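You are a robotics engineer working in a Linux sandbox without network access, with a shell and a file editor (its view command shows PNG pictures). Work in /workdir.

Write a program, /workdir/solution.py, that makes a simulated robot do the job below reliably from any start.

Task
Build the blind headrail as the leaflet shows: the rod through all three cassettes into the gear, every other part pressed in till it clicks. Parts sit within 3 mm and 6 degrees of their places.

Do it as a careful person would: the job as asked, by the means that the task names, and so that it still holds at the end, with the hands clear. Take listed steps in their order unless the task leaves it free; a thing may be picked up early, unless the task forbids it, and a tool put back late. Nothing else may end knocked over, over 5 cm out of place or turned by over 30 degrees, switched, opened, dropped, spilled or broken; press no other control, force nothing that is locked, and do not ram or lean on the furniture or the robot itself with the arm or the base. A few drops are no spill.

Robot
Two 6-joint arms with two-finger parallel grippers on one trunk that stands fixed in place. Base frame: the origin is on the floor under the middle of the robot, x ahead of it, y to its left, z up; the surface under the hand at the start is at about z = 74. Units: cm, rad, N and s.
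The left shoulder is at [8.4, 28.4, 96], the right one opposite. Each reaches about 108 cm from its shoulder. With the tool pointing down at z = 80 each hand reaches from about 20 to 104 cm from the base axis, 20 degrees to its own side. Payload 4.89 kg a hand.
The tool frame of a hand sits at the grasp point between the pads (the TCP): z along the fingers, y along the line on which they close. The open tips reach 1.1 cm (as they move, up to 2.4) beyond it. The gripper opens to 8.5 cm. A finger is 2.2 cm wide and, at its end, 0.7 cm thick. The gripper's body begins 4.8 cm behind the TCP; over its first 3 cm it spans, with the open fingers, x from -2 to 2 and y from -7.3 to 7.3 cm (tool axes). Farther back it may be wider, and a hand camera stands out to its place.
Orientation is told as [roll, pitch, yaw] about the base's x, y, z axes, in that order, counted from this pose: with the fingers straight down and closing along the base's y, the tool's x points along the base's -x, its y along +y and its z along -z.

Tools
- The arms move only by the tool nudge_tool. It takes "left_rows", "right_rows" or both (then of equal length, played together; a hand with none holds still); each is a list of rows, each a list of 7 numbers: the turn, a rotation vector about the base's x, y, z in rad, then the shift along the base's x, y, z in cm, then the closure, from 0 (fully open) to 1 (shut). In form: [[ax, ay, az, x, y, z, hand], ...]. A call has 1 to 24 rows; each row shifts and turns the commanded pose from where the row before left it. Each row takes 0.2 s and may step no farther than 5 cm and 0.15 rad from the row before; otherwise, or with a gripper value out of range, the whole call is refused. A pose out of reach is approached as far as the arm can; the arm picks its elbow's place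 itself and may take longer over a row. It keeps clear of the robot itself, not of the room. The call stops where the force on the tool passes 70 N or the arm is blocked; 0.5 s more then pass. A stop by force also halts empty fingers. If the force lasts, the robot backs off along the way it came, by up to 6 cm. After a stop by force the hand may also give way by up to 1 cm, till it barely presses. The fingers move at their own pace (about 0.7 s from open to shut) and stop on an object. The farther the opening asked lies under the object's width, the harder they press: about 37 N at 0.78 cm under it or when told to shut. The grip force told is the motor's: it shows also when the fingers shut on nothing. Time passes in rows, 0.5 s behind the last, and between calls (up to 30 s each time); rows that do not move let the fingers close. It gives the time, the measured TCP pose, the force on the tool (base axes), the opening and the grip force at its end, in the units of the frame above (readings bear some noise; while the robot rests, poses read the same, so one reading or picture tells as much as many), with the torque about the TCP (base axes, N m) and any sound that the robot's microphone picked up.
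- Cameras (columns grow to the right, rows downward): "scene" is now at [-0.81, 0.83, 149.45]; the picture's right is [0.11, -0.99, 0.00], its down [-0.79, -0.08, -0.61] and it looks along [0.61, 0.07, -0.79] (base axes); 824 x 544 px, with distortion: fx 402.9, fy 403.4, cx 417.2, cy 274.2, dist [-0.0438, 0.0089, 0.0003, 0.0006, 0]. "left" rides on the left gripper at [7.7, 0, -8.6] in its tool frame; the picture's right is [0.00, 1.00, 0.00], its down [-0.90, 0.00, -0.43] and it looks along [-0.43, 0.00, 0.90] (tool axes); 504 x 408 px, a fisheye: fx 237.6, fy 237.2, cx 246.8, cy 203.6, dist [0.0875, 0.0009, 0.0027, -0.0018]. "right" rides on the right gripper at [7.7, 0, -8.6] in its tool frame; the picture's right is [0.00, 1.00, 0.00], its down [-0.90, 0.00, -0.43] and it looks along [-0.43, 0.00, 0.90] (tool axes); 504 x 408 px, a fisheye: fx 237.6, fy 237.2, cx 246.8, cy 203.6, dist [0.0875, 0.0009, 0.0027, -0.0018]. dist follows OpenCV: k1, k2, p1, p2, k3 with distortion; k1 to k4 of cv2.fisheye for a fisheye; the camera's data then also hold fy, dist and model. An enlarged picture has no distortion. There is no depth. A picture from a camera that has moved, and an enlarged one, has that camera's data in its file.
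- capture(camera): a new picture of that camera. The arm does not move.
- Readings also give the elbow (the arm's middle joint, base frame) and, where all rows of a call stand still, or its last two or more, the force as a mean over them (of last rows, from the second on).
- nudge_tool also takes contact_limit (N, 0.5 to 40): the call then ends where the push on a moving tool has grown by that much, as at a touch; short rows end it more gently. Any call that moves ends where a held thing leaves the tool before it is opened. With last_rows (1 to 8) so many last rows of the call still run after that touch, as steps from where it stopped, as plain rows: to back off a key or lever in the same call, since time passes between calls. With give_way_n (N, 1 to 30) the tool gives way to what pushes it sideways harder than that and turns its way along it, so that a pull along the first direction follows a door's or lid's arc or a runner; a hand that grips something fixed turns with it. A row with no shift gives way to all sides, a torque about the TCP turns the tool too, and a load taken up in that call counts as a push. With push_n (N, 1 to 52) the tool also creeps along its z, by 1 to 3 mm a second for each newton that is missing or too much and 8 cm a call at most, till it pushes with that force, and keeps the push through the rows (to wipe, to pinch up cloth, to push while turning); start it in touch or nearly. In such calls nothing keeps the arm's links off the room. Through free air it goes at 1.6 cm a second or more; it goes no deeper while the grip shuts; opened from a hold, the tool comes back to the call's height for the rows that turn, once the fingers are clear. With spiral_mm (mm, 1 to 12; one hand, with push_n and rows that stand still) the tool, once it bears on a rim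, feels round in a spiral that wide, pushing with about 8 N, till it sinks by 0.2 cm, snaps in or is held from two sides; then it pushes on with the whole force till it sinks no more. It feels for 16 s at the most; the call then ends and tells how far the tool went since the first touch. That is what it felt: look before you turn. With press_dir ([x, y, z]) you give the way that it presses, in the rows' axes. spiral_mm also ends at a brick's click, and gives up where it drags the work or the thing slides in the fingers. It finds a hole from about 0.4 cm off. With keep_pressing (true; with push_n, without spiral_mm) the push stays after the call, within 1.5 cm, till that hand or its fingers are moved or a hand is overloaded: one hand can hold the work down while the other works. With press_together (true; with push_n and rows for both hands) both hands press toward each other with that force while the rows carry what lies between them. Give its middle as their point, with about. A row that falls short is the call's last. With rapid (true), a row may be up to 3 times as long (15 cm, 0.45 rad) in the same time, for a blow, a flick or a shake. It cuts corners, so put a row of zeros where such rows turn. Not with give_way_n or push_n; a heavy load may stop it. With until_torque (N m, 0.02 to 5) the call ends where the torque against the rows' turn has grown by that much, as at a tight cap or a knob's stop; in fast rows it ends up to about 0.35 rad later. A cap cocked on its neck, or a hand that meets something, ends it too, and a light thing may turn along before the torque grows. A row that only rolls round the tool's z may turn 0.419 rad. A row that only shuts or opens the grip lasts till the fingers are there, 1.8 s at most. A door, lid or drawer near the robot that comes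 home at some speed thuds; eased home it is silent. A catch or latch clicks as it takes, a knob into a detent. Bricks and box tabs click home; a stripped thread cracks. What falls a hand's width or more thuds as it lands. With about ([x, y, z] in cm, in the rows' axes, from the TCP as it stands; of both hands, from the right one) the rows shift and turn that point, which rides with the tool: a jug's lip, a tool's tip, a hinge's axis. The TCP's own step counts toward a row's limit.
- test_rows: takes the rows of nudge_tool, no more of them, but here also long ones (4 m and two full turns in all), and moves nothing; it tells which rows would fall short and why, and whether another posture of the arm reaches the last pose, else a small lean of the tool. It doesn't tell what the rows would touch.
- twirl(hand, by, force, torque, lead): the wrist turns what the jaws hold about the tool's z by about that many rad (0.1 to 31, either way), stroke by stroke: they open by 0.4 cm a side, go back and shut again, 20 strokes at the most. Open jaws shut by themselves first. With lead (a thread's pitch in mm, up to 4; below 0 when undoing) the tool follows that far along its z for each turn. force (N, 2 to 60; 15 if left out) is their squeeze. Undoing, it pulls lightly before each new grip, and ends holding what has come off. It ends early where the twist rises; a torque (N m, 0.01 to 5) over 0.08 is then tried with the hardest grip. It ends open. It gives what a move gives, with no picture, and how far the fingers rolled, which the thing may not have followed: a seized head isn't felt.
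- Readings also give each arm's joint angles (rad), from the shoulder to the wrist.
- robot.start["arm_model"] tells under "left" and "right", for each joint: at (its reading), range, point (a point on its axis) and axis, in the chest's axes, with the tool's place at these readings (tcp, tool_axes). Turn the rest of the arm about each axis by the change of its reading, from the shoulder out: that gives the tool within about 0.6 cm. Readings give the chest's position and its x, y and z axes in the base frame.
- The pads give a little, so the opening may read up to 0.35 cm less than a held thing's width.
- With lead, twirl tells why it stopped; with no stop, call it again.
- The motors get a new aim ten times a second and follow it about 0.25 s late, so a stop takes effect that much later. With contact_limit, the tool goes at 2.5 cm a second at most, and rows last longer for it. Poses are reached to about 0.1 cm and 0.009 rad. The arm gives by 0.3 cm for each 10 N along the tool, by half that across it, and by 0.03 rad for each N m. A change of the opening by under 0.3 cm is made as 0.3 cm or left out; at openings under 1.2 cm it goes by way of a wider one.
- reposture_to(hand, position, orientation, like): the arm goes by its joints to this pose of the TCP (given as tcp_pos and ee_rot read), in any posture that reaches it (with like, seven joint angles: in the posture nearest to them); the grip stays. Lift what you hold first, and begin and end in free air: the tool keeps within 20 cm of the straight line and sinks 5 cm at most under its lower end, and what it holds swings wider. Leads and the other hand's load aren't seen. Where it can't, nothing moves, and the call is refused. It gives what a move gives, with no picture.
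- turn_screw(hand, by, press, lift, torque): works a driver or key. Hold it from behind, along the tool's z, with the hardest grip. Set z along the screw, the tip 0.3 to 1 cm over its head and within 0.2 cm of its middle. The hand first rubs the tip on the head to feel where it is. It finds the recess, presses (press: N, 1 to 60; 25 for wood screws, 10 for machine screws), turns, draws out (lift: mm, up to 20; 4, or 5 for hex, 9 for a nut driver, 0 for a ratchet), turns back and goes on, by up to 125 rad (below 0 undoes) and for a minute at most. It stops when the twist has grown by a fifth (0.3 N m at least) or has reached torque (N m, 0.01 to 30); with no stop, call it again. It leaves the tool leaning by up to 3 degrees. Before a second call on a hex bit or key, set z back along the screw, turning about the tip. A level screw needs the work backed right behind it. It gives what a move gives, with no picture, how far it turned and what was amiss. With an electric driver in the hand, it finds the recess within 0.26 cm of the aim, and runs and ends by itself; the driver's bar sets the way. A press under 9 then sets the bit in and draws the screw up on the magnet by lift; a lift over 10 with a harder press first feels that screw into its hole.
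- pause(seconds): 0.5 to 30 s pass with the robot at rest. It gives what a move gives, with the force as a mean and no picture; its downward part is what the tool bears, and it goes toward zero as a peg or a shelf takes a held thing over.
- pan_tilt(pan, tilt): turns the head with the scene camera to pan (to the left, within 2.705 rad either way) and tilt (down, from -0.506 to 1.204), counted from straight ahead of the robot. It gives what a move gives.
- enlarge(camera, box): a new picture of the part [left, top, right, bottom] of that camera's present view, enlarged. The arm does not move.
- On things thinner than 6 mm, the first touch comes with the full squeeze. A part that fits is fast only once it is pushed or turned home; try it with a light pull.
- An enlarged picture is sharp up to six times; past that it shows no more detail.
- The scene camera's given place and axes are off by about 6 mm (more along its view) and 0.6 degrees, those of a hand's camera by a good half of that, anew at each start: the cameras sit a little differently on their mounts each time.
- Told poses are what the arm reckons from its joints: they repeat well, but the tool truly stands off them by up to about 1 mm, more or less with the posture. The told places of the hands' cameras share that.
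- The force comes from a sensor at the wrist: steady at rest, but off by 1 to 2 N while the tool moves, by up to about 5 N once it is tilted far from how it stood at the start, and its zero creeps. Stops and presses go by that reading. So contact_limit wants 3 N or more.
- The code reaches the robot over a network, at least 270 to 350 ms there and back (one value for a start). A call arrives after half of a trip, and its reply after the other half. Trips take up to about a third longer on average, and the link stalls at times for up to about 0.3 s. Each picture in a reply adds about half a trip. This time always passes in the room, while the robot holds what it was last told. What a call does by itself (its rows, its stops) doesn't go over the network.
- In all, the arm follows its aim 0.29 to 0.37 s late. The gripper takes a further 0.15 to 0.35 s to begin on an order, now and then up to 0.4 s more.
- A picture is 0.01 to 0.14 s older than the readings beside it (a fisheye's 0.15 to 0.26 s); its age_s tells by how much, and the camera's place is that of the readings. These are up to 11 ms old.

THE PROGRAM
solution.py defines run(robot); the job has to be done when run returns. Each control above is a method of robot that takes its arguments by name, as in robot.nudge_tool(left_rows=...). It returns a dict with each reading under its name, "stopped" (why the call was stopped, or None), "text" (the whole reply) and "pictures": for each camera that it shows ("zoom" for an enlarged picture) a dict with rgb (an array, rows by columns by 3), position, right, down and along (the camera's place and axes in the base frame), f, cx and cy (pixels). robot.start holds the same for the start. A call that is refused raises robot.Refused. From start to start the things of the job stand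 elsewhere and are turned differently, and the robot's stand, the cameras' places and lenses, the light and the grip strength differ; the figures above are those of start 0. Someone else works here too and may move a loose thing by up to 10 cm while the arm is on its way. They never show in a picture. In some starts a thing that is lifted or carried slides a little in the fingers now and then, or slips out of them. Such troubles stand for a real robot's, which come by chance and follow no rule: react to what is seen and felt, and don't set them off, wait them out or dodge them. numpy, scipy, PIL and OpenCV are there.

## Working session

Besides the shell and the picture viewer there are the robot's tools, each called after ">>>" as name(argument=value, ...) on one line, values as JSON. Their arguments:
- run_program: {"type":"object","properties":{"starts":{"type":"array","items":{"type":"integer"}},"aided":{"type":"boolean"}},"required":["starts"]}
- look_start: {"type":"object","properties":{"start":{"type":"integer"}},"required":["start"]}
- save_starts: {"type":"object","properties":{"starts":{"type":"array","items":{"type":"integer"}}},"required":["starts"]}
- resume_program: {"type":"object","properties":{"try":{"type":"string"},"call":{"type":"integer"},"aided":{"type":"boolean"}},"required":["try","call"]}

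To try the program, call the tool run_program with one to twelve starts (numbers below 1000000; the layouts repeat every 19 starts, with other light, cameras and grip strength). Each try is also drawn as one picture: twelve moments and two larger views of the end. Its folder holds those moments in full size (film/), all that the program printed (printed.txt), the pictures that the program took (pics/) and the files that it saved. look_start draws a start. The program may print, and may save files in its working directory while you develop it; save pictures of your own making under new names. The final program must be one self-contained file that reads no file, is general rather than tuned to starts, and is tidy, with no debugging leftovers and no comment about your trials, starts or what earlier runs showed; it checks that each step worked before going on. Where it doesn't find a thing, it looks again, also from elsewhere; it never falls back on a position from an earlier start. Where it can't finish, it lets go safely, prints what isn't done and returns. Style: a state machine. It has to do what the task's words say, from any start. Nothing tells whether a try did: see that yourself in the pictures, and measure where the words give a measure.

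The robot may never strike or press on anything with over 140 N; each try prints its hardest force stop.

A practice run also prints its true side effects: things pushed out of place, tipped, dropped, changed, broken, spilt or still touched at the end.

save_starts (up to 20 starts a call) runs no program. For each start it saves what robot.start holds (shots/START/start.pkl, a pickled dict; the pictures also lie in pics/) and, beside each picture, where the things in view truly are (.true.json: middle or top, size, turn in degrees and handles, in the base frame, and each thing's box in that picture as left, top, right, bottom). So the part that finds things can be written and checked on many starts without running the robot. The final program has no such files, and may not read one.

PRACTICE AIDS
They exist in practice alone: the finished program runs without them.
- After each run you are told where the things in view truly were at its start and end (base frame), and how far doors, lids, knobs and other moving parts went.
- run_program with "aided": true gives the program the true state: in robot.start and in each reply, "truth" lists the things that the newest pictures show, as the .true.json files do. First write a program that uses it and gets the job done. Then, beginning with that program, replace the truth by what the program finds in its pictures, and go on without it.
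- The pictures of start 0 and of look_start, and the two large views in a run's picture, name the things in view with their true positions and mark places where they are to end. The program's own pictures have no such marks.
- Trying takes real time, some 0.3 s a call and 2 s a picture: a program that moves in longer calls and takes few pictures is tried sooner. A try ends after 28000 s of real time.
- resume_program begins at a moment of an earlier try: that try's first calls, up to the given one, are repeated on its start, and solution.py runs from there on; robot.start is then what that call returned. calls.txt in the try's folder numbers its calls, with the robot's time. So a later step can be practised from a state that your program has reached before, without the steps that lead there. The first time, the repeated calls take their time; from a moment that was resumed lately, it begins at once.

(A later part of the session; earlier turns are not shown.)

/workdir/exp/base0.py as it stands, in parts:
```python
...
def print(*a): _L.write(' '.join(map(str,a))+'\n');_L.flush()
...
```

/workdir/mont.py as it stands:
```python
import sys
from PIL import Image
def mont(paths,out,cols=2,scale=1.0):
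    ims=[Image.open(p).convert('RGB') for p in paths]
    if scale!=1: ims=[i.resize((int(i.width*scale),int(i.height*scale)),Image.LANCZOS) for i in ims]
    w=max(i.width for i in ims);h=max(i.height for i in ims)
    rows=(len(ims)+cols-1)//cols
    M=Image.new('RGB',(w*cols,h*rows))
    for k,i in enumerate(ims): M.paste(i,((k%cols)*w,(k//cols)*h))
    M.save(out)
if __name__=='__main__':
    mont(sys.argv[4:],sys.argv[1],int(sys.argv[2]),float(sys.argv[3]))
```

```bash
cd /workdir && cat src/g_find.py exp/logger.py exp/e1.py exp/e2.py dev.py data.py; cat /tmp/t3.py /tmp/go3.sh
```

```text
# ----------------------------------------------------------------------------------------------
# Finding things in pictures.
# ----------------------------------------------------------------------------------------------

LEVEL = np.array([1.0, 1.0, 0.03, 0.002, 0.002, 0.1])
LOOSE = np.array([1.0, 1.0, 0.6, 0.15, 0.15, 0.2])


@dataclass(eq=False)
class Part:
    """A loose part. score: how well it was seen."""
    kind: Kind
    pose: np.ndarray
    score: float

    @property
    def place(self):
        return self.pose[:3, 3]


def outline(view, T, box, grow=0):
    """A mask of where a box shows in the view."""
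    mask = np.zeros(view.rgb.shape[:2], np.uint8)
    hull = cv2.convexHull(np.clip(view.project(apply(T, corners(box))), -1e4, 1e4).astype(np.int32))
    cv2.fillConvexPoly(mask, hull, 1)
    if grow:
        cv2.polylines(mask, [hull], True, 1, int(2 * grow))
    return mask > 0


def shows_dots(view, T):
    """Whether both dark dots show on a clip at this pose, or else its top is turned away."""
    if angle(view.eye - T[:3, 3], T[:3, 2]) > 72:
        return True
    ring = np.array([rot(Z, a) @ (0.5 * X) for a in range(0, 360, 45)])
    spots = np.array([np.vstack([np.zeros(3), ring]) + (0, y, 0.8) for y in (-0.82, 0.82)])
    brightness = sample(view.smooth, view.project(apply(T, spots))).mean(2)
    return (brightness[:, 0] < 0.92 * np.percentile(brightness[:, 1:], 20, axis=1)).all()


def looks_like(view, kind, T):
    """Whether the view has the kind's colours where a part at this pose would be."""
    inside = outline(view, T, (-0.8 * kind.half, 0.8 * kind.half))
    if inside.sum() < 20:
        return False
    if kind.colour in ("blue", "red"):
        return (view.colours[kind.colour][inside] > 0.2).mean() > 0.45
    if max((view.colours[c][inside] > 0.45).mean() for c in ("blue", "red")) > 0.3:
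        return False
    if kind.colour == "grey":
        return shows_dots(view, T)
    around = outline(view, T, kind.box, 1.5 * view.scale(T[:3, 3])) & ~outline(view, T, kind.box)
    brightness = view.smooth.mean(2)
    return np.percentile(brightness[inside], 35) < 0.8 * np.percentile(brightness[around], 60)


def rim_gap(board, place):
    """How far a place is outside the board (inside: below 0), and the way outward."""
    local = apply(inv(board), place)[:2]
    axis = (np.abs(local) - BOARD_HALF).argmax()
    return abs(local[axis]) - BOARD_HALF[axis], board[:3, axis] * np.sign(local[axis])


def ground(board, place):
    return board[2, 3] - BOARD_THICKNESS * (rim_gap(board, place)[0] > 0)


def resting_poses(kind, ups, place, board, yaw_step):
    """The ways in which a part may lie at a place: flat, or leaning over the board's rim."""
    gap, outward = rim_gap(board, place)
    slopes, level = [np.eye(3)], ground(board, place)
    if abs(gap) < 3.5:
        slopes += [rot(np.cross(Z, outward), lean) for lean in (12, 23)]
        level = board[2, 3] - BOARD_THICKNESS / 2
    poses = []
    for up in ups:
        R = aligning(up, Z) if up @ Z > -0.9 else rot(X, 180)
        full = 180 if kind is PLUG or (kind.two_way and abs(up @ Z) > 0.9) else 360
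        poses += [pose(slope @ rot(Z, yaw) @ R, [*place[:2], level + kind.drop(R)])
                  for slope in slopes for yaw in np.arange(0, full, yaw_step)]
    return poses


def distinct(found, count, degrees):
    """The first poses of a sorted list that differ in their turn."""
    kept = []
    for _, T in found:
        if len(kept) < count and all(turn_between(T, other) > degrees for other in kept):
            kept.append(T)
    return kept


def find_near(view, kind, ups, place, board, reach=2.25, spread=None):
    """The poses of a part that best fit the view near a place, the best first."""
    seeds = resting_poses(kind, ups, place, board, 12)
    found = search(view, kind.shape, seeds, grid(np.zeros(3), reach, 0.25), 0.25)
    if spread is None:
        spread = LOOSE if abs(rim_gap(board, place)[0]) < 3.5 else LEVEL
    poses = [refine([view], kind.shape, T, spread, (0.35, 0.25, 0.15, 0.1))
             for T in distinct([f for f in found[:40] if f[0] > 0.42], 6, 11)]
    poses = [T for T in poses if looks_like(view, kind, T)]
    if kind in (GEAR, CASSETTE):
        poses += [T @ pose(rot(X, 180)) for T in poses]
    return sorted(poses, key=lambda T: -merit([view], kind.shape, T))


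def label_evidence(views, T):
    """Above 0 if the views show lettering on top of a gear at this pose, below 0 if it is bare."""
    xs, ys = np.meshgrid(np.linspace(-1.25, -0.85, 5), np.linspace(-1.15, 1.15, 60), indexing="ij")
    points = apply(T, np.dstack([xs, ys, np.full_like(xs, 2.29)]))
    total = 0.0
    for view in views:
        if angle(view.eye - points[2, 30], T[:3, 2]) < 68 and view.shows(points[2]).all():
            rows = sample(view.smooth, view.project(points)).mean(2)
            ripple = np.std(rows - cv2.blur(rows, (15, 1))) / (rows.mean() + 10)
            total += np.clip(400 * (ripple - 0.07), -25, 25)
    return total


def chamfer_evidence(views, T):
    """Above 0 if the plug's lower end at this pose is the one that shows cut corners."""
    _, y, z = PLUG.half
    cut = [(x, side * (y - c), end * (z - PLUG_CHAMFER + c)) for x in (-0.9, 0.9)
           for side in (-1, 1) for end in (-1, 1) for c in (0, PLUG_CHAMFER)]
    redness = {-1: [], 1: []}
    for view, end in itertools.product(views, redness):
        hull = cv2.convexHull(view.project(apply(T, cut)).astype(np.float32))
        edge = apply(T, [(x, side * (y - 0.03), end * (z - 0.03))
                         for x in np.linspace(-0.87, 0.87, 12) for side in (-1, 1)])
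        red = view.colours["red"]
        full = np.median(red[outline(view, T, PLUG.box)])
        for uv in view.project(edge[view.shows(edge)]):
            if cv2.pointPolygonTest(hull, tuple(map(float, uv)), True) < -0.035 * view.scale(T[:3, 3]):
                redness[end].append(np.clip(sample(red, uv[None])[0] / full, 0, 1))
    if min(map(len, redness.values())) < 3:
        return 0.0
    return 100 * float(np.mean(redness[1]) - np.mean(redness[-1]))


def way_up(views, kind, T):
    """The pose or its upside-down double, whichever the views show, and how sure that is."""
    if kind is CLIP:
        return T, np.inf
    flipped = T @ pose(rot(X, 180))
    if kind is PLUG:
        lead = chamfer_evidence(views, T)
    else:
        lead = merit(views, kind.shape, T) - merit(views, kind.shape, flipped)
    if kind is GEAR:
        lead += label_evidence(views, T) - label_evidence(views, flipped)
    return (T if lead >= 0 else flipped), abs(lead)


def peaks(image, blur, apart, floor):
    """Pixels, some way apart, that cover all places where the blurred picture is above floor."""
    image = cv2.GaussianBlur(image.astype(np.float32), (0, 0), blur)
    found = []
    while image.max() > floor:
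        found.append(np.array(cv2.minMaxLoc(image)[3]))
        cv2.circle(image, tuple(map(int, found[-1])), int(apart), 0, -1)
    return found


def hints(view, height, masked):
    """Where a view suggests a part: (colour, place) each. masked: (pose, box) of known things."""
    scale = view.scale(view.on_plane(view.centre, height))
    free = np.ones(view.rgb.shape[:2], bool)
    for T, box in masked:
        free &= ~outline(view, T, box, 0.25 * scale)
    found = []
    for colour in ("blue", "red"):
        mask = view.colours[colour] > 0.25
        found += [(colour, uv) for uv in peaks(mask & free, scale, 3 * scale, 0.5)]
        mask = cv2.erode((view.colours[colour] > 0.45).astype(np.uint8), np.ones((5, 5)))
        free &= cv2.dilate(mask, np.ones((13, 13))) == 0
    brightness = np.log(view.smooth.mean(2) + 8)
    filled = cv2.morphologyEx(brightness, cv2.MORPH_CLOSE, np.ones((int(7.5 * scale),) * 2))
    dark = np.minimum(filled - brightness, 0.6) * free
    found += [("dark", uv) for uv in peaks(dark, 1.2 * scale, 4 * scale, 0.2)]
    maps = np.maximum(view.edge_maps(2) - 0.35, 0)[:, :-1, :-1]
    maps = [cv2.GaussianBlur(m * cv2.resize(free.astype(np.float32), m.shape[::-1]), (0, 0), 0.6 * scale)
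            for m in maps]
    crossing = np.sort(maps, axis=0)[:-3].sum(0)
    found += [("grey", 2 * uv) for uv in peaks(crossing, 0.2 * scale, 1.3 * scale, 0.035)]
    return [(colour, view.on_plane(uv, height)) for colour, uv in found]


def find_parts(views, board, masked, kinds, any_side):
    """All loose parts of these kinds that the views show, the clearest first."""
    def inside(view, place):
        uv = view.project(place)
        return np.minimum(uv, view.size - uv).min() / view.scale(place)

    found, tried = [], []
    for view in views:
        for (colour, place), kind in itertools.product(hints(view, board[2, 3] + 1, masked), kinds):
            if (colour != kind.colour or not on_table(board, place)
                    or any(k is kind and np.linalg.norm(place - p) < 1.0 for k, p in tried)):
                continue
            tried.append((kind, place))
            best = max(views, key=lambda v: inside(v, place))
            ups = kind.ups if any_side or kind is not CLIP else kind.ups[:1]
            found += [Part(kind, T, support([best], kind.shape, T))
                      for T in find_near(best, kind, ups, place, board)[:1]]
    parts = []
    for part in sorted(found, key=lambda p: -p.score):
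        if part.score > 0.5 and not any(overlap(part, other) for other in parts):
            parts.append(part)
    return parts


def on_table(board, place):
    x, y, _ = apply(inv(board), place)
    return abs(x) < 63 and -21 < y < 50


def overlap(a, b):
    return min(box_distance(p.place, q.pose, q.kind.box) - 0.8 * p.kind.half.min()
               for p, q in ((a, b), (b, a))) < 0


def find_rod(views, board):
    """The pose of the rod, from the brass that the views show; None if there is too little."""
    height = board[2, 3] + 1.4
    points = []
    for view in views:
        rows, columns = np.nonzero(view.colours["brass"][::2, ::2] > 0.3)
        points.append(view.on_plane(2.0 * np.column_stack([columns, rows]), height)[:, :2])
    points = np.unique(np.round(np.vstack(points) / 0.25), axis=0) * 0.25
    if len(points) < 40:
        return None
    best = None
    for yaw in np.arange(-90, 90, 1.0):
        along, across = (points @ rot(Z, yaw)[:2, :2]).T
        counts, bounds = np.histogram(across, np.arange(across.min(), across.max() + 1, 0.3))
        counts = np.convolve(counts, [1, 1, 1], "same")
        if best is None or counts.max() > best[0]:
            middle = bounds[counts.argmax()] + 0.15
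            best = counts.max(), yaw, middle, np.sort(along[np.abs(across - middle) < 0.6])
    _, yaw, middle, along = best
    covered = np.searchsorted(along, along + 2 * ROD_HALF_LENGTH + 0.5) - np.arange(len(along))
    along = along[covered.argmax():][:covered.max()]
    if along[-1] - along[0] < 20:
        return None
    T = pose(rot(Z, yaw), rot(Z, yaw) @ [(along[0] + along[-1]) / 2, middle, height])
    return refine(views, ROD, T, [1, 0.3, 0.03, 0.002, 0.002, 0.02], (0.5, 0.3, 0.2), T)



import pickle as _pk, time as _time
np.set_printoptions(precision=3,suppress=True,linewidth=200)
_L=open('out.txt','w')
def log(*a): _L.write(' '.join(map(str,a))+'\n');_L.flush()
class Logged:
    """dev only: records calls"""
    def __init__(s,r):
        s.r=r;s.start=r.start;s.Refused=r.Refused;s.n=0;s.f=open('calls.pkl','wb');s.truth=r.start.get('truth');_pk.dump(r.start,s.f)
    def __getattr__(s,name):
        def call(**kw):
            try: rep=getattr(s.r,name)(**kw)
            except s.r.Refused as e:
                log('   REFUSED',name,e);_pk.dump((name,kw,str(e)),s.f);raise
            s.n+=1
            if rep.get('truth'): s.truth=rep['truth']
            small=dict(rep);small['pictures']={k:{**p,'rgb':cv2.imencode('.png',np.asarray(p['rgb']))[1] if KEEP else None} for k,p in rep['pictures'].items()}
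            _pk.dump((name,kw,small),s.f);s.f.flush()
            extra=[l for l in rep['text'].split('\n') if not l.startswith(('left_','right_','time','chest','head','left joints','right joints'))]
            if name=='nudge_tool':
                h='left' if 'left_rows' in kw else 'right'
                log(f'   [{s.n}] t={rep.get("time")}',h[0],len(kw[h+'_rows']),{k:v for k,v in kw.items() if 'rows' not in k} or '',rep[h+'_tcp_pos'],rep[h+'_ee_rot'],'F',rep[h+'_wrist_force'],'w',rep[h+'_grip_width'],rep[h+'_grasp_force'],rep['stopped'] or '',extra or '')
            elif name=='test_rows':
                if 'would fall short' in rep['text']: log(f'   [{s.n}] test',rep['text'][:200])
            else: log(f'   [{s.n}]',name,kw,extra if name!='enlarge' else '')
            return rep
        return call
KEEP=False
def run(robot):
    robot=Logged(robot)
    L,Rr=Arm(robot,'left'),Arm(robot,'right')
    obs=[Obstacle(pose(),((20,-70,0),(120,70,74))),Obstacle(pose(None,[55.3,2,74]),((-16,-43,0),(16,43,.9))),Obstacle(pose(None,[56.3,8,74.9]),((-1.7,-18,0),(1.7,18,3.4))),Obstacle(pose(),((83,-25,74),(100,22,101)))]
    Rr.travel(pose(DOWN,[42,-47,104]),obs)
    def turn(arm,P,width,u,spot,half_up,alpha=35):
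        # u: part's up in world; closing axis = part x
        c=P[:3,0];up=unit(Z-c*(c@Z));z=-(np.cos(np.radians(alpha))*up+np.sin(np.radians(alpha))*u)
        x=unit(u-z*(u@z));R=np.column_stack([x,np.cross(z,x),z])
        tip=P[:3,3]+z*0.5+0.3*u
        G=pose(R,tip-z*tip_reach(width))
        arm.set_opening(width+2)
        log('travel',arm.travel(shifted(G,-5*z),obs))
        arm.look(apply(P,corners(((-3,-3,-3),(3,3,3)))))
        arm.move(G,.5,contact_limit=6)
        arm.set_opening(0)
        arm.go(shifted(G,6*Z))
        arm.look(apply(shifted(P,6*Z),corners(((-3,-3,-3),(3,3,3)))))
        hold=inv(G)@P
        for yaw in (90,-90,45,-45,135,-135,0,180):
            D=pose(rot(Z,yaw),[spot[0],spot[1],74.9+half_up]);S=D@inv(hold)
            if arm.room(S,obs,width)>0 and arm.travel(shifted(S,4*Z),obs): break
        log('yaw',yaw)
        arm.go(shifted(S,.5*Z))
        arm.move(shifted(S,-.3*Z),.08,contact_limit=4)
        arm.set_opening(width+1.5)
        arm.go(shifted(arm.aim,-3*S[:3,2]+2*Z))
        arm.look(apply(D,corners(((-3,-3,-3),(3,3,3)))))
        robot.enlarge(camera='scene',box=[200,150,650,380])
        log([t for t in robot.truth if 'gear' in t['name'] or 'cass' in t['name']])
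        return D
    def put(arm,D,S,top,width):
        G=D@pose(DOWN,[0,0,top-1.1+tip_reach(2.8)])
        G2=S@inv(D)@G
        arm.set_opening(width+2)
        if not arm.travel(shifted(G,5*Z),obs):
            G=G@pose(rot(Z,180));G2=G2@pose(rot(Z,180));arm.travel(shifted(G,5*Z),obs)
        arm.move(G,.5,contact_limit=6);arm.settle(G)
        arm.set_opening(0)
        arm.go(shifted(G,6*Z))
        H=shifted(G2,3.2*Z)
        arm.travel(shifted(H,2*Z),obs);arm.go(H);arm.settle(H,.025,X)
        arm.look(apply(shifted(S,2*Z),corners(((-4,-3,-3),(4,3,3)))))
        for k in range(9):
            if arm.move(shifted(G2,(2.8-.4*k)*Z),.1,contact_limit=10):break
        log('G2',G2[:3,3])
        for k in range(6):
            arm.move(shifted(arm.aim,-.2*Z),.1)
            if arm.clicks: break
        arm.clicks=0
        arm.look(apply(S,corners(((-4,-3,-3),(4,3,3)))))
        arm.set_opening(width+1.5)
        arm.go(shifted(arm.aim,5*Z))
        robot.enlarge(camera='scene',box=[290,240,400,310])
        log([t for t in robot.truth if 'gear' in t['name'] or 'cass' in t['name']or 'chan' in t['name']])
    P=pose(Rotation.from_matrix([[-0.067,-0.012,0.998],[0.989,0.132,0.068],[-0.132,0.991,0.003]]).as_matrix(),[50.307,41.622,76.458])
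    D=turn(L,P,3.5,P[:3,2],[62,36],2.3)
    C=pose(rot(Z,-90),[56.25,7.95,74.9])
    put(L,D,C@pose(None,[-17.8,0,2.55]),2.3,3.4)
def run(robot):
    s0=_pk.load(open('/workdir/runs/011_start1/calls.pkl','rb'))
    st={**s0,**{k:v for k,v in robot.start.items() if k!='pictures'}}
    robot=Logged(robot);robot.start=st
    L=Arm(robot,'left');L.mount=inv(pose(Rotation.from_euler("xyz",s0['left_ee_rot']).as_matrix()@DOWN,s0['left_tcp_pos']))@camera_pose(L.lens)
    L.asked_opening=0
    def tr():
        robot.enlarge(camera='scene',box=[290,240,400,310])
        log([(t['name'],t['centre'],t['yaw'],t['tilt'],t['foot_top_z']) for t in robot.truth if 'gear' in t['name']or 'chan' in t['name']])
    S=pose(rot(Z,-90),[56.25,25.75,77.45])
    tr()
    R=L.aim[:3,:3]
    for dx,dy in ((0,.3),(-.1,.3),(.1,.3),(-.2,.3),(.2,.3)):
        H=pose(R,[56.25+dx,25.77+dy,84.3]);L.go(H);L.settle(H,.03,X)
        s=L.move(shifted(L.aim,-1*Z),.1,contact_limit=4)
        log('try',dx,dy,s)
        if L.pose[2,3]<83.7: break
    L.move(shifted(L.aim,-1*Z),.15,contact_limit=4)
    tr()
    L.move(shifted(L.aim,-.25*Y),.05,contact_limit=4)
    tr()
    L.move(shifted(L.aim,-2*Z),.1,contact_limit=4)
    tr()
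    L.set_opening(5)
    L.go(shifted(L.aim,4*Z))
    tr()
    L.set_opening(0)
    P=pose(R,[56.25,7.95+16.9,79.85+tip_reach(0)+.5])
    L.go(shifted(P,Z));L.go(P)
    L.move(shifted(P,-1*Z),.1,contact_limit=4)
    for k in range(12):
        L.move(shifted(L.aim,-.15*Z),.1)
        if L.clicks: break
    tr()
    L.go(shifted(L.aim,5*Z))
    tr()
import glob,pickle,json,os
_src=''.join(open(f).read() for f in sorted(glob.glob('/workdir/src/[a-y]_*.py')))
exec(compile(_src,'src','exec'))
np.set_printoptions(precision=3,suppress=True,linewidth=170)
def draw(view,items,gain=None):
    im=view.rgb.astype(np.float32)
    if gain is None: gain=min(3,110/max(im.mean(),1))
    im=np.clip(im*gain,0,255).astype(np.uint8).copy()
    for k,(shape,T) in enumerate(items):
        _,uv,_=view.edges(shape,T)
        for u in uv: cv2.circle(im,(int(round(u[0]*16)),int(round(u[1]*16))),14,[(255,0,0),(0,255,0),(255,255,0),(255,0,255)][k%4],-1,cv2.LINE_AA,4)
    return im
def show(ims,cols=3,path='/tmp/a.png',scale=1):
    if scale!=1: ims=[cv2.resize(i,None,fx=scale,fy=scale,interpolation=cv2.INTER_AREA) for i in ims]
    h=max(i.shape[0] for i in ims);w=max(i.shape[1] for i in ims);cols=min(cols,len(ims))
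    M=np.zeros((h*((len(ims)+cols-1)//cols),w*cols,3),np.uint8)
    for k,i in enumerate(ims):
        if i.ndim==2: i=np.dstack([i]*3)
        M[k//cols*h:k//cols*h+i.shape[0],k%cols*w:k%cols*w+i.shape[1]]=i
    cv2.imwrite(path,M[...,::-1])
def fitdims(V,build,q,T,sig,n=4,reach=(.2,.15,.1,.06)):
    """joint fit of dims and pose; shape must keep its sample count"""
    q0=np.array(q,float);q=q0.copy()
    for it in range(n):
        s=build(q);T=refine(V,s,T,[.3,.3,.3,.1,.1,.1],reaches=(reach[it],)*2)
        ms=[match(v,s,T,reach[it]) for v in V];ms=[m for m in ms if m]
        base=s.samples[:,:3]
        idx=[]
        for m in ms:
            i=np.array([np.argmin(np.abs(np.linalg.norm(base-p,axis=1)-s.samples[:,12])) for p in m.points]);idx.append((i,m.points-base[i]))
        def res(x):
            S=build(x[6:],s).samples[:,:3];r=[]
            for m,(i,o) in zip(ms,idx):
                m.points=S[i]+o;r.append(m.misses(T@twist(x[:6]))*np.sqrt(m.weights))
            return np.concatenate(r+[(x[6:]-q0)/sig])
        r=least_squares(res,np.r_[np.zeros(6),q],loss='cauchy',x_scale=.05);q=r.x[6:];T=T@twist(r.x[:6])
        print(q,np.median(np.abs(r.fun)))
    return q,T
class FixShape(Shape):
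    def line(self,a,b,fa,fb=None,radius=0.):
        a,b=np.array(a,float),np.array(b,float);n=14
        self.add(a+(np.arange(n)[:,None]+.5)/n*(b-a),unit(b-a),fa,fa if fb is None else fb,radius)
    def circle(self,c,n,r):
        sp=self.spacing;self.spacing=6.3*r/30;Shape.circle(self,c,n,r);self.spacing=sp
def survey(n):
    p=[d for d in glob.glob('/workdir/runs/0*_start%d'%n) if d.split('/')[-1][:3] in('008','009','010')][0]
    L=pickle.load(open(p+'/log.pkl','rb'))
    return [e['pic'] for e in L],L[0]['start']
exec(open('/workdir/dev.py').read());exec(open('/workdir/data.py').read())
import time,sys
ims=[];out={}
for n in eval(sys.argv[1]):
    pics,tr=survey(n);T={t['name']:t for t in tr}
    B=pose(rot(Z,-90),[*T['headrail work board']['centre'][:2],74.9]);C=B@pose(None,[-6,1,0])
    V=[View(p,np.eye(4)) for p in pics[1:]]
    cor,_=adjust(V,[(BOARD,B,[.05,.05,.01,1e-4,1e-4,1e-4]),(CHANNEL,C,[.05,.05,.01,1e-4,1e-4,1e-4])],[.6,.6,.6,.01,.01,.01],[(.25,3.5),(.15,.6),(.12,0)])
    v=View(pics[0],cor)
    seeds=[pose(rot(Z,a),B[:3,3]+[28,0,-.9]) for a in np.arange(-30,31,2)]
    Lf=refine([v],LEAFLET,search(v,LEAFLET,seeds,grid(np.zeros(3),(16,30),.7),.7)[0][1],[1,1,.2,.005,.1,.05],(1.,.6,.4))
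    t0=time.time()
    R=find_rod(V,B)
    masked=[(C,((-18,-1.8,0),(18,1.7,3.4))),(Lf@pose(rot(Y,27)),((-.3,-21,0),(.3,21,29.7))),(R,((-16.6,-.25,-.25),(16.6,.25,.25)))]+[(B,b) for b in ROD_RESTS]
    for x in V: x.blinds=[(T_,[b]) for T_,b in masked[:2]]
    P=find_parts(V,B,masked,KINDS,False)
    print(n,'rod',R[:3,3]-T['drive rod']['centre'],round(heading(R[:3,0]),2),'%.1fs'%(time.time()-t0),end=' ')
    used=set()
    for t in tr:
        k=[k for k in KINDS if k.name in t['name']]
        if not k: continue
        c=[p for p in P if p.kind is k[0] and np.linalg.norm(p.place-t['centre'])<2]
        if not c or c[0].score<.68 or abs(angle(c[0].pose[:3,2],Z)-t['tilt'])>8:
            cc=np.array(t['centre']);w=max(V,key=lambda v:np.minimum(v.project(cc),v.size-v.project(cc)).min())
            im=draw(w,[(p.kind.shape,p.pose) for p in P if np.linalg.norm(p.place-cc)<4])
            im=cv2.resize(cv2.getRectSubPix(im,(150,150),tuple(map(float,w.project(cc)))),(300,300));cv2.putText(im,'%d %s'%(n,t['name']),(3,14),0,.5,(255,255,0));ims.append(im)
        if not c: print('MISS',t['name'],end=' ');continue
        p=c[0];used.add(p);print('%s %.2f d%.1f t%d|'%(k[0].name[:2],p.score,np.linalg.norm(p.place-t['centre']),angle(p.pose[:3,2],Z)-t['tilt']),end='')
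    print(' FALSE',len(P)-len(used),[(p.kind.name[:2],round(p.score,2)) for p in P if p not in used][:3])
    out[n]=dict(B=B,C=C,Lf=Lf,R=R,cor=cor,parts=[(p.kind.name,p.pose) for p in P if p in used])
pickle.dump(out,open('/tmp/layouts%s.pkl'%sys.argv[2],'wb'))
show(ims,6,'/tmp/f%s.png'%sys.argv[2])
cd /workdir; export OMP_NUM_THREADS=1; rm -f /tmp/fa.png /tmp/fb.png; (python3 /tmp/t3.py "range(10)" a > /tmp/o1 2>&1 & python3 /tmp/t3.py "range(10,19)" b > /tmp/o2 2>&1; wait); cat /tmp/o1 /tmp/o2; python3 mont.py /tmp/a.png 1 1 /tmp/f[ab].png
```

View /workdir/start0/pics/000_scene.png

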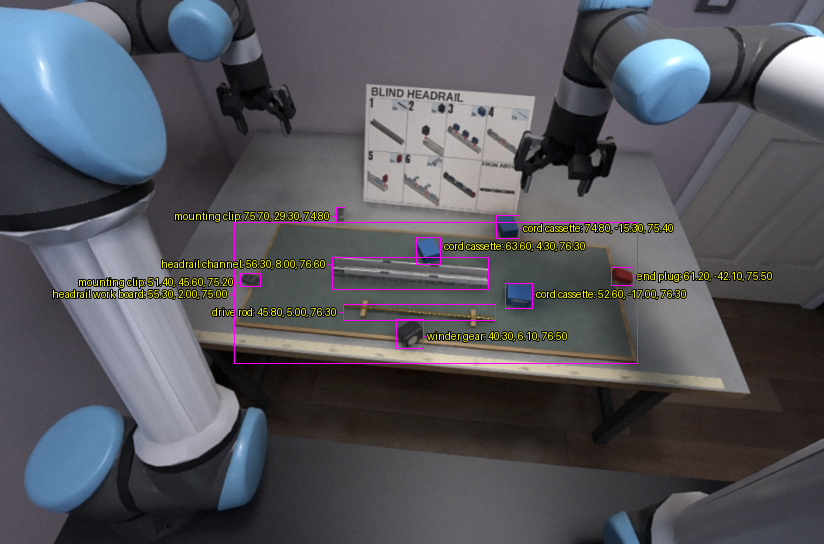

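```bash
cd /workdir && ls runs runs/013_start1 runs/013_start1/pics runs/006_start1/pics | head -100; cat runs/013_start1/out.txt | cut -c1-330; python3 - <<'E'
import pickle
s=pickle.load(open('runs/011_start1/calls.pkl','rb'))
for t in s['truth']: print(t)
E
```

```text
runs:
002_start5
003_start1
004_start1
005_start1
006_start1
007_start1
008_start17
009_start0
009_start2
009_start3
009_start4
009_start5
009_start6
009_start7
009_start8
009_start9
010_start1
010_start10
010_start11
010_start12
010_start13
010_start14
010_start15
010_start16
010_start18
011_start1
012_start1
013_start1

runs/006_start1/pics:
000_left.json
000_left.png
000_right.json
000_right.png
000_scene.json
000_scene.png
005_zoom.json
005_zoom.png
007_zoom.json
007_zoom.png
009_zoom.json
009_zoom.png
012_zoom.json
012_zoom.png
014_zoom.json
014_zoom.png
017_zoom.json
017_zoom.png
023_zoom.json
023_zoom.png
030_zoom.json
030_zoom.png
037_zoom.json
037_zoom.png
043_zoom.json
043_zoom.png
050_zoom.json
050_zoom.png

runs/013_start1:
calls.pkl
calls.txt
film
film.png
out.txt
pics
printed.txt
solution.py

runs/013_start1/pics:
047_zoom.json
047_zoom.png
048_zoom.json
048_zoom.png
057_zoom.json
057_zoom.png
059_zoom.json
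059_zoom.png
062_zoom.json
062_zoom.png
065_zoom.json
065_zoom.png
087_zoom.json
087_zoom.png
089_zoom.json
089_zoom.png
   [1] enlarge {'camera': 'scene', 'box': [290, 240, 400, 310]} 
[('winder gear', [56.3, 25.7, 80.7], -89.0, 0, [78.3, 83.0]), ('headrail channel', [56.3, 8.0, 76.6], -90.0, 0, [74.9, 78.3])]
   [2] t=66.5 l 2  [56.22, 26.09, 84.31] [0.0, 0.002, -1.567] F [0.4, -0.8, -0.3] w 3.39 37.3  
   [3] t=67.9 l 2  [56.22, 26.09, 84.31] [0.0, 0.002, -1.567] F [0.2, -1.3, -0.5] w 3.39 37.3  
   [4] t=69.2 l 2  [56.32, 26.07, 84.3] [0.0, 0.002, -1.567] F [-0.4, -0.3, -0.8] w 3.39 37.3  
   [5] t=70.6 l 2  [56.21, 26.08, 84.3] [0.002, 0.002, -1.567] F [0.0, -0.7, -0.5] w 3.39 37.6  
   [6] t=74.0 l 12 {'contact_limit': 4} [56.27, 26.08, 83.3] [0.0, 0.002, -1.567] F [1.4, -0.8, -0.5] w 3.39 36.9  
try 0 0.3 None
   [7] t=76.6 l 8 {'contact_limit': 4} [56.28, 26.08, 82.4] [0.002, 0.002, -1.567] F [1.7, -0.9, -0.6] w 3.39 37.2  
   [8] enlarge {'camera': 'scene', 'box': [290, 240, 400, 310]} 
[('winder gear', [56.3, 26.0, 78.8], -89.0, 0, [76.5, 81.1]), ('headrail channel', [56.3, 8.0, 76.6], -90.0, 0, [74.9, 78.3])]
   [9] t=79.5 l 7 {'contact_limit': 4} [56.3, 25.79, 82.38] [0.0, 0.002, -1.567] F [0.5, 0.2, -0.1] w 3.39 37.6  
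   [10] enlarge {'camera': 'scene', 'box': [290, 240, 400, 310]} 
[('winder gear', [56.4, 25.7, 78.8], -89.0, 0, [76.5, 81.1]), ('headrail channel', [56.3, 8.0, 76.6], -90.0, 0, [74.9, 78.3])]
   [11] t=83.9 l 22 {'contact_limit': 4} [56.23, 25.8, 81.15] [0.002, 0.002, -1.567] F [0.7, -1.1, 0.8] w 3.39 37.4 stopped in row 15 (left hand): the force on the tool changed by as much as was asked; the commanded pose now lies on the row's line, as far along as the tool got ["stopped in row 15 (left hand): the force on the to
   [12] enlarge {'camera': 'scene', 'box': [290, 240, 400, 310]} 
[('winder gear', [56.3, 25.7, 77.6], -89.0, 0, [75.3, 79.9]), ('headrail channel', [56.3, 8.0, 76.6], -90.0, 0, [74.9, 78.3])]
   [13] t=86.4 l 3  [56.23, 25.8, 81.15] [0.0, 0.002, -1.567] F [0.5, -1.0, -0.3] w 4.99 0.1  
   [14] t=88.2 l 4  [56.24, 25.79, 85.17] [0.002, 0.002, -1.567] F [0.7, -0.8, -1.5] w 4.99 0.0  
   [15] enlarge {'camera': 'scene', 'box': [290, 240, 400, 310]} 
[('winder gear', [56.3, 25.9, 77.6], -90.0, 6, [75.1, 80.0]), ('headrail channel', [56.3, 8.0, 76.6], -90.0, 0, [74.9, 78.3])]
   [16] t=90.9 l 3  [56.24, 25.79, 85.16] [0.002, 0.002, -1.567] F [0.8, -0.6, -1.6] w 0.0 30.5  
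   [17] t=92.5 l 3  [56.28, 24.81, 83.75] [0.0, 0.002, -1.567] F [0.9, -0.7, 0.4] w 0.0 30.9  
   [18] t=93.8 l 2  [56.23, 24.8, 82.77] [0.0, 0.002, -1.567] F [0.4, -0.2, 0.0] w 0.0 30.7  
   [19] t=96.3 l 12 {'contact_limit': 4} [56.3, 24.78, 82.37] [0.0, 0.0, -1.567] F [0.3, -1.5, 1.7] w 0.0 30.3 stopped in row 8 (left hand): the force on the tool changed by as much as was asked; the commanded pose now lies on the row's line, as far along as the tool got ["stopped in row 8 (left hand): the force on the tool chan
   [20] t=97.9 l 3  [56.31, 24.83, 82.37] [0.002, 0.0, -1.567] F [0.0, -2.6, 4.4] w 0.0 30.5  
   [21] t=99.6 l 3  [56.32, 24.75, 82.34] [0.002, -0.002, -1.566] F [-0.2, -3.0, 6.2] w 0.0 30.5  
   [22] t=101.2 l 3  [56.3, 24.72, 82.29] [0.0, -0.004, -1.566] F [-1.5, -3.3, 9.4] w 0.0 30.0  
   [23] t=102.8 l 3  [56.3, 24.68, 82.26] [0.002, -0.004, -1.566] F [-2.5, -4.2, 13.9] w 0.0 28.1  
   [24] t=104.3 l 3  [56.31, 24.68, 82.25] [0.002, -0.007, -1.567] F [-2.7, -5.6, 16.6] w 0.0 28.3  
   [25] t=105.9 l 3  [56.32, 24.63, 82.24] [0.003, -0.007, -1.567] F [-1.1, -6.6, 18.9] w 0.0 27.9  
   [26] t=107.5 l 3  [56.33, 24.61, 82.22] [0.005, -0.007, -1.567] F [-1.7, -6.6, 23.2] w 0.0 27.9  
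   [27] t=109.1 l 3  [56.34, 24.58, 82.21] [0.005, -0.009, -1.567] F [-2.1, -6.7, 25.7] w 0.0 28.3  
   [28] t=110.7 l 3  [56.34, 24.55, 82.21] [0.007, -0.007, -1.567] F [-3.1, -6.6, 30.9] w 0.0 27.9  
   [29] t=112.2 l 3  [56.33, 24.54, 82.11] [0.005, -0.007, -1.567] F [-3.8, -9.3, 31.6] w 0.0 28.2  ['heard: snap']
   [30] t=113.8 l 3  [56.34, 24.55, 82.1] [0.007, -0.005, -1.567] F [-4.6, -7.6, 36.5] w 0.0 27.8  
   [31] t=115.4 l 3  [56.35, 24.56, 82.1] [0.007, -0.005, -1.567] F [-5.9, -7.5, 41.1] w 0.0 27.7  
   [32] enlarge {'camera': 'scene', 'box': [290, 240, 400, 310]} 
[('winder gear', [56.4, 25.9, 77.4], -90.0, 1, [75.1, 79.8]), ('headrail channel', [56.3, 8.1, 76.6], -90.0, 0, [74.9, 78.3])]
   [33] t=117.9 l 5  [56.22, 24.88, 85.43] [0.002, 0.001, -1.567] F [0.7, -1.1, -0.6] w 0.0 30.6  
   [34] enlarge {'camera': 'scene', 'box': [290, 240, 400, 310]} 
[('winder gear', [56.4, 25.9, 77.5], -90.0, 0, [75.2, 79.8]), ('headrail channel', [56.3, 8.2, 76.6], -90.0, 0, [74.9, 78.3])]
{'name': 'drive rod', 'centre': [45.8, 5.0, 76.3], 'size': [33.2, 0.5, 0.5], 'yaw': -90.0, 'tilt': 0, 'foot_top_z': [76.1, 76.6]}
{'name': 'winder gear', 'centre': [50.3, 41.7, 76.5], 'size': [3.5, 3.4, 4.6], 'yaw': 94.0, 'tilt': 90, 'foot_top_z': [74.6, 78.5]}
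{'name': 'cord cassette', 'centre': [43.3, -33.8, 76.3], 'size': [5.2, 2.8, 4.2], 'yaw': -97.0, 'tilt': 90, 'foot_top_z': [74.9, 77.7]}
{'name': 'cord cassette', 'centre': [56.8, -27.4, 76.3], 'size': [5.2, 2.8, 4.2], 'yaw': 68.0, 'tilt': 90, 'foot_top_z': [74.9, 77.7]}
{'name': 'cord cassette', 'centre': [67.8, -4.0, 76.3], 'size': [5.2, 2.8, 4.2], 'yaw': 11.0, 'tilt': 90, 'foot_top_z': [74.9, 77.7]}
{'name': 'end plug', 'centre': [83.7, -27.4, 74.9], 'size': [1.8, 2.8, 4.4], 'yaw': 13.0, 'tilt': 90, 'foot_top_z': [74.0, 75.8]}
{'name': 'mounting clip', 'centre': [69.9, 5.6, 75.2], 'size': [2.0, 4.0, 1.6], 'yaw': -87.0, 'tilt': 13, 'foot_top_z': [74.0, 76.5]}
{'name': 'mounting clip', 'centre': [42.6, 23.3, 75.7], 'size': [2.0, 4.0, 1.6], 'yaw': 14.0, 'tilt': 0, 'foot_top_z': [74.9, 76.5]}
{'name': 'headrail channel', 'centre': [56.3, 8.0, 76.6], 'size': [36.0, 3.4, 3.4], 'yaw': -90.0, 'tilt': 0, 'foot_top_z': [74.9, 78.3]}
{'name': 'headrail work board', 'centre': [55.3, 2.0, 75.0], 'size': [86.0, 32.0, 2.1], 'yaw': -90.0, 'tilt': 0, 'foot_top_z': [74.0, 76.1]}
```

```bash
cd /workdir && ls runs/00[2-5]*/pics | head -80; cat runs/00[345]*/calls.txt | cut -c1-160 | head -70
```

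```text
runs/002_start5/pics:
000_left.json
000_left.png
000_right.json
000_right.png
000_scene.json
000_scene.png
001_zoom.json
001_zoom.png
002_zoom.json
002_zoom.png
003_zoom.json
003_zoom.png
004_zoom.json
004_zoom.png
005_zoom.json
005_zoom.png
006_zoom.json
006_zoom.png
007_zoom.json
007_zoom.png

runs/003_start1/pics:
000_left.json
000_left.png
000_right.json
000_right.png
000_scene.json
000_scene.png
003_left.json
003_left.png
004_zoom.json
004_zoom.png
007_left.json
007_left.png
008_zoom.json
008_zoom.png
010_left.json
010_left.png
011_zoom.json
011_zoom.png
013_left.json
013_left.png
015_zoom.json
015_zoom.png
017_left.json
017_left.png
018_zoom.json
018_zoom.png
021_left.json
021_left.png
022_zoom.json
022_zoom.png
024_left.json
024_left.png
025_zoom.json
025_zoom.png
029_left.json
029_left.png
030_zoom.json
030_zoom.png
034_right.json
034_right.png
035_zoom.json
035_zoom.png
037_right.json
037_right.png
038_zoom.json
038_zoom.png
041_right.json
041_right.png
042_zoom.json
042_zoom.png
044_right.json
044_right.png
045_zoom.json
045_zoom.png

runs/004_start1/pics:
000_left.json
1 1.9 s nudge_tool
2 3.8 s nudge_tool
3 4.2 s capture
4 4.7 s enlarge
5 6.2 s nudge_tool
6 6.5 s capture
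7 7.0 s enlarge
8 8.6 s nudge_tool
9 8.9 s capture
10 9.5 s enlarge
11 11.1 s nudge_tool
12 11.4 s capture
13 12.0 s enlarge
14 13.6 s nudge_tool
15 14.0 s capture
16 14.5 s enlarge
17 18.1 s nudge_tool
18 18.5 s capture
19 18.9 s enlarge
20 22.5 s nudge_tool
21 22.8 s capture
22 23.3 s enlarge
23 29.1 s nudge_tool
24 29.5 s capture
25 29.9 s enlarge
26 33.5 s nudge_tool
27 35.7 s nudge_tool
28 36.0 s capture
29 36.5 s enlarge
30 38.6 s nudge_tool
31 38.9 s capture
32 39.4 s enlarge
33 41.9 s nudge_tool
34 42.2 s capture
35 42.6 s enlarge
36 45.2 s nudge_tool
37 45.5 s capture
38 46.0 s enlarge
1 1.9 s nudge_tool
2 3.2 s pause
3 4.6 s pause
4 8.0 s nudge_tool
5 9.3 s pause
6 10.7 s pause
7 12.0 s pause
8 12.4 s enlarge
9 13.7 s nudge_tool
10 15.1 s pause
11 16.2 s nudge_tool
12 17.6 s pause
13 18.8 s nudge_tool
14 20.1 s pause
15 21.3 s nudge_tool
16 22.6 s pause
17 23.9 s nudge_tool
18 25.2 s pause
19 26.4 s nudge_tool
20 27.7 s pause
21 29.5 s nudge_tool
22 30.9 s pause
23 32.6 s nudge_tool
24 34.0 s pause
25 35.8 s nudge_tool
26 37.1 s pause
27 39.3 s nudge_tool
28 43.5 s nudge_tool
29 43.9 s capture
```

```bash
cd /workdir && python3 mont.py /tmp/a.png 4 0.55 runs/002_start5/pics/00[1-7]_zoom.png && python3 mont.py /tmp/b.png 5 0.5 runs/003_start1/pics/0*_zoom.png
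```

```text
(no output)
```

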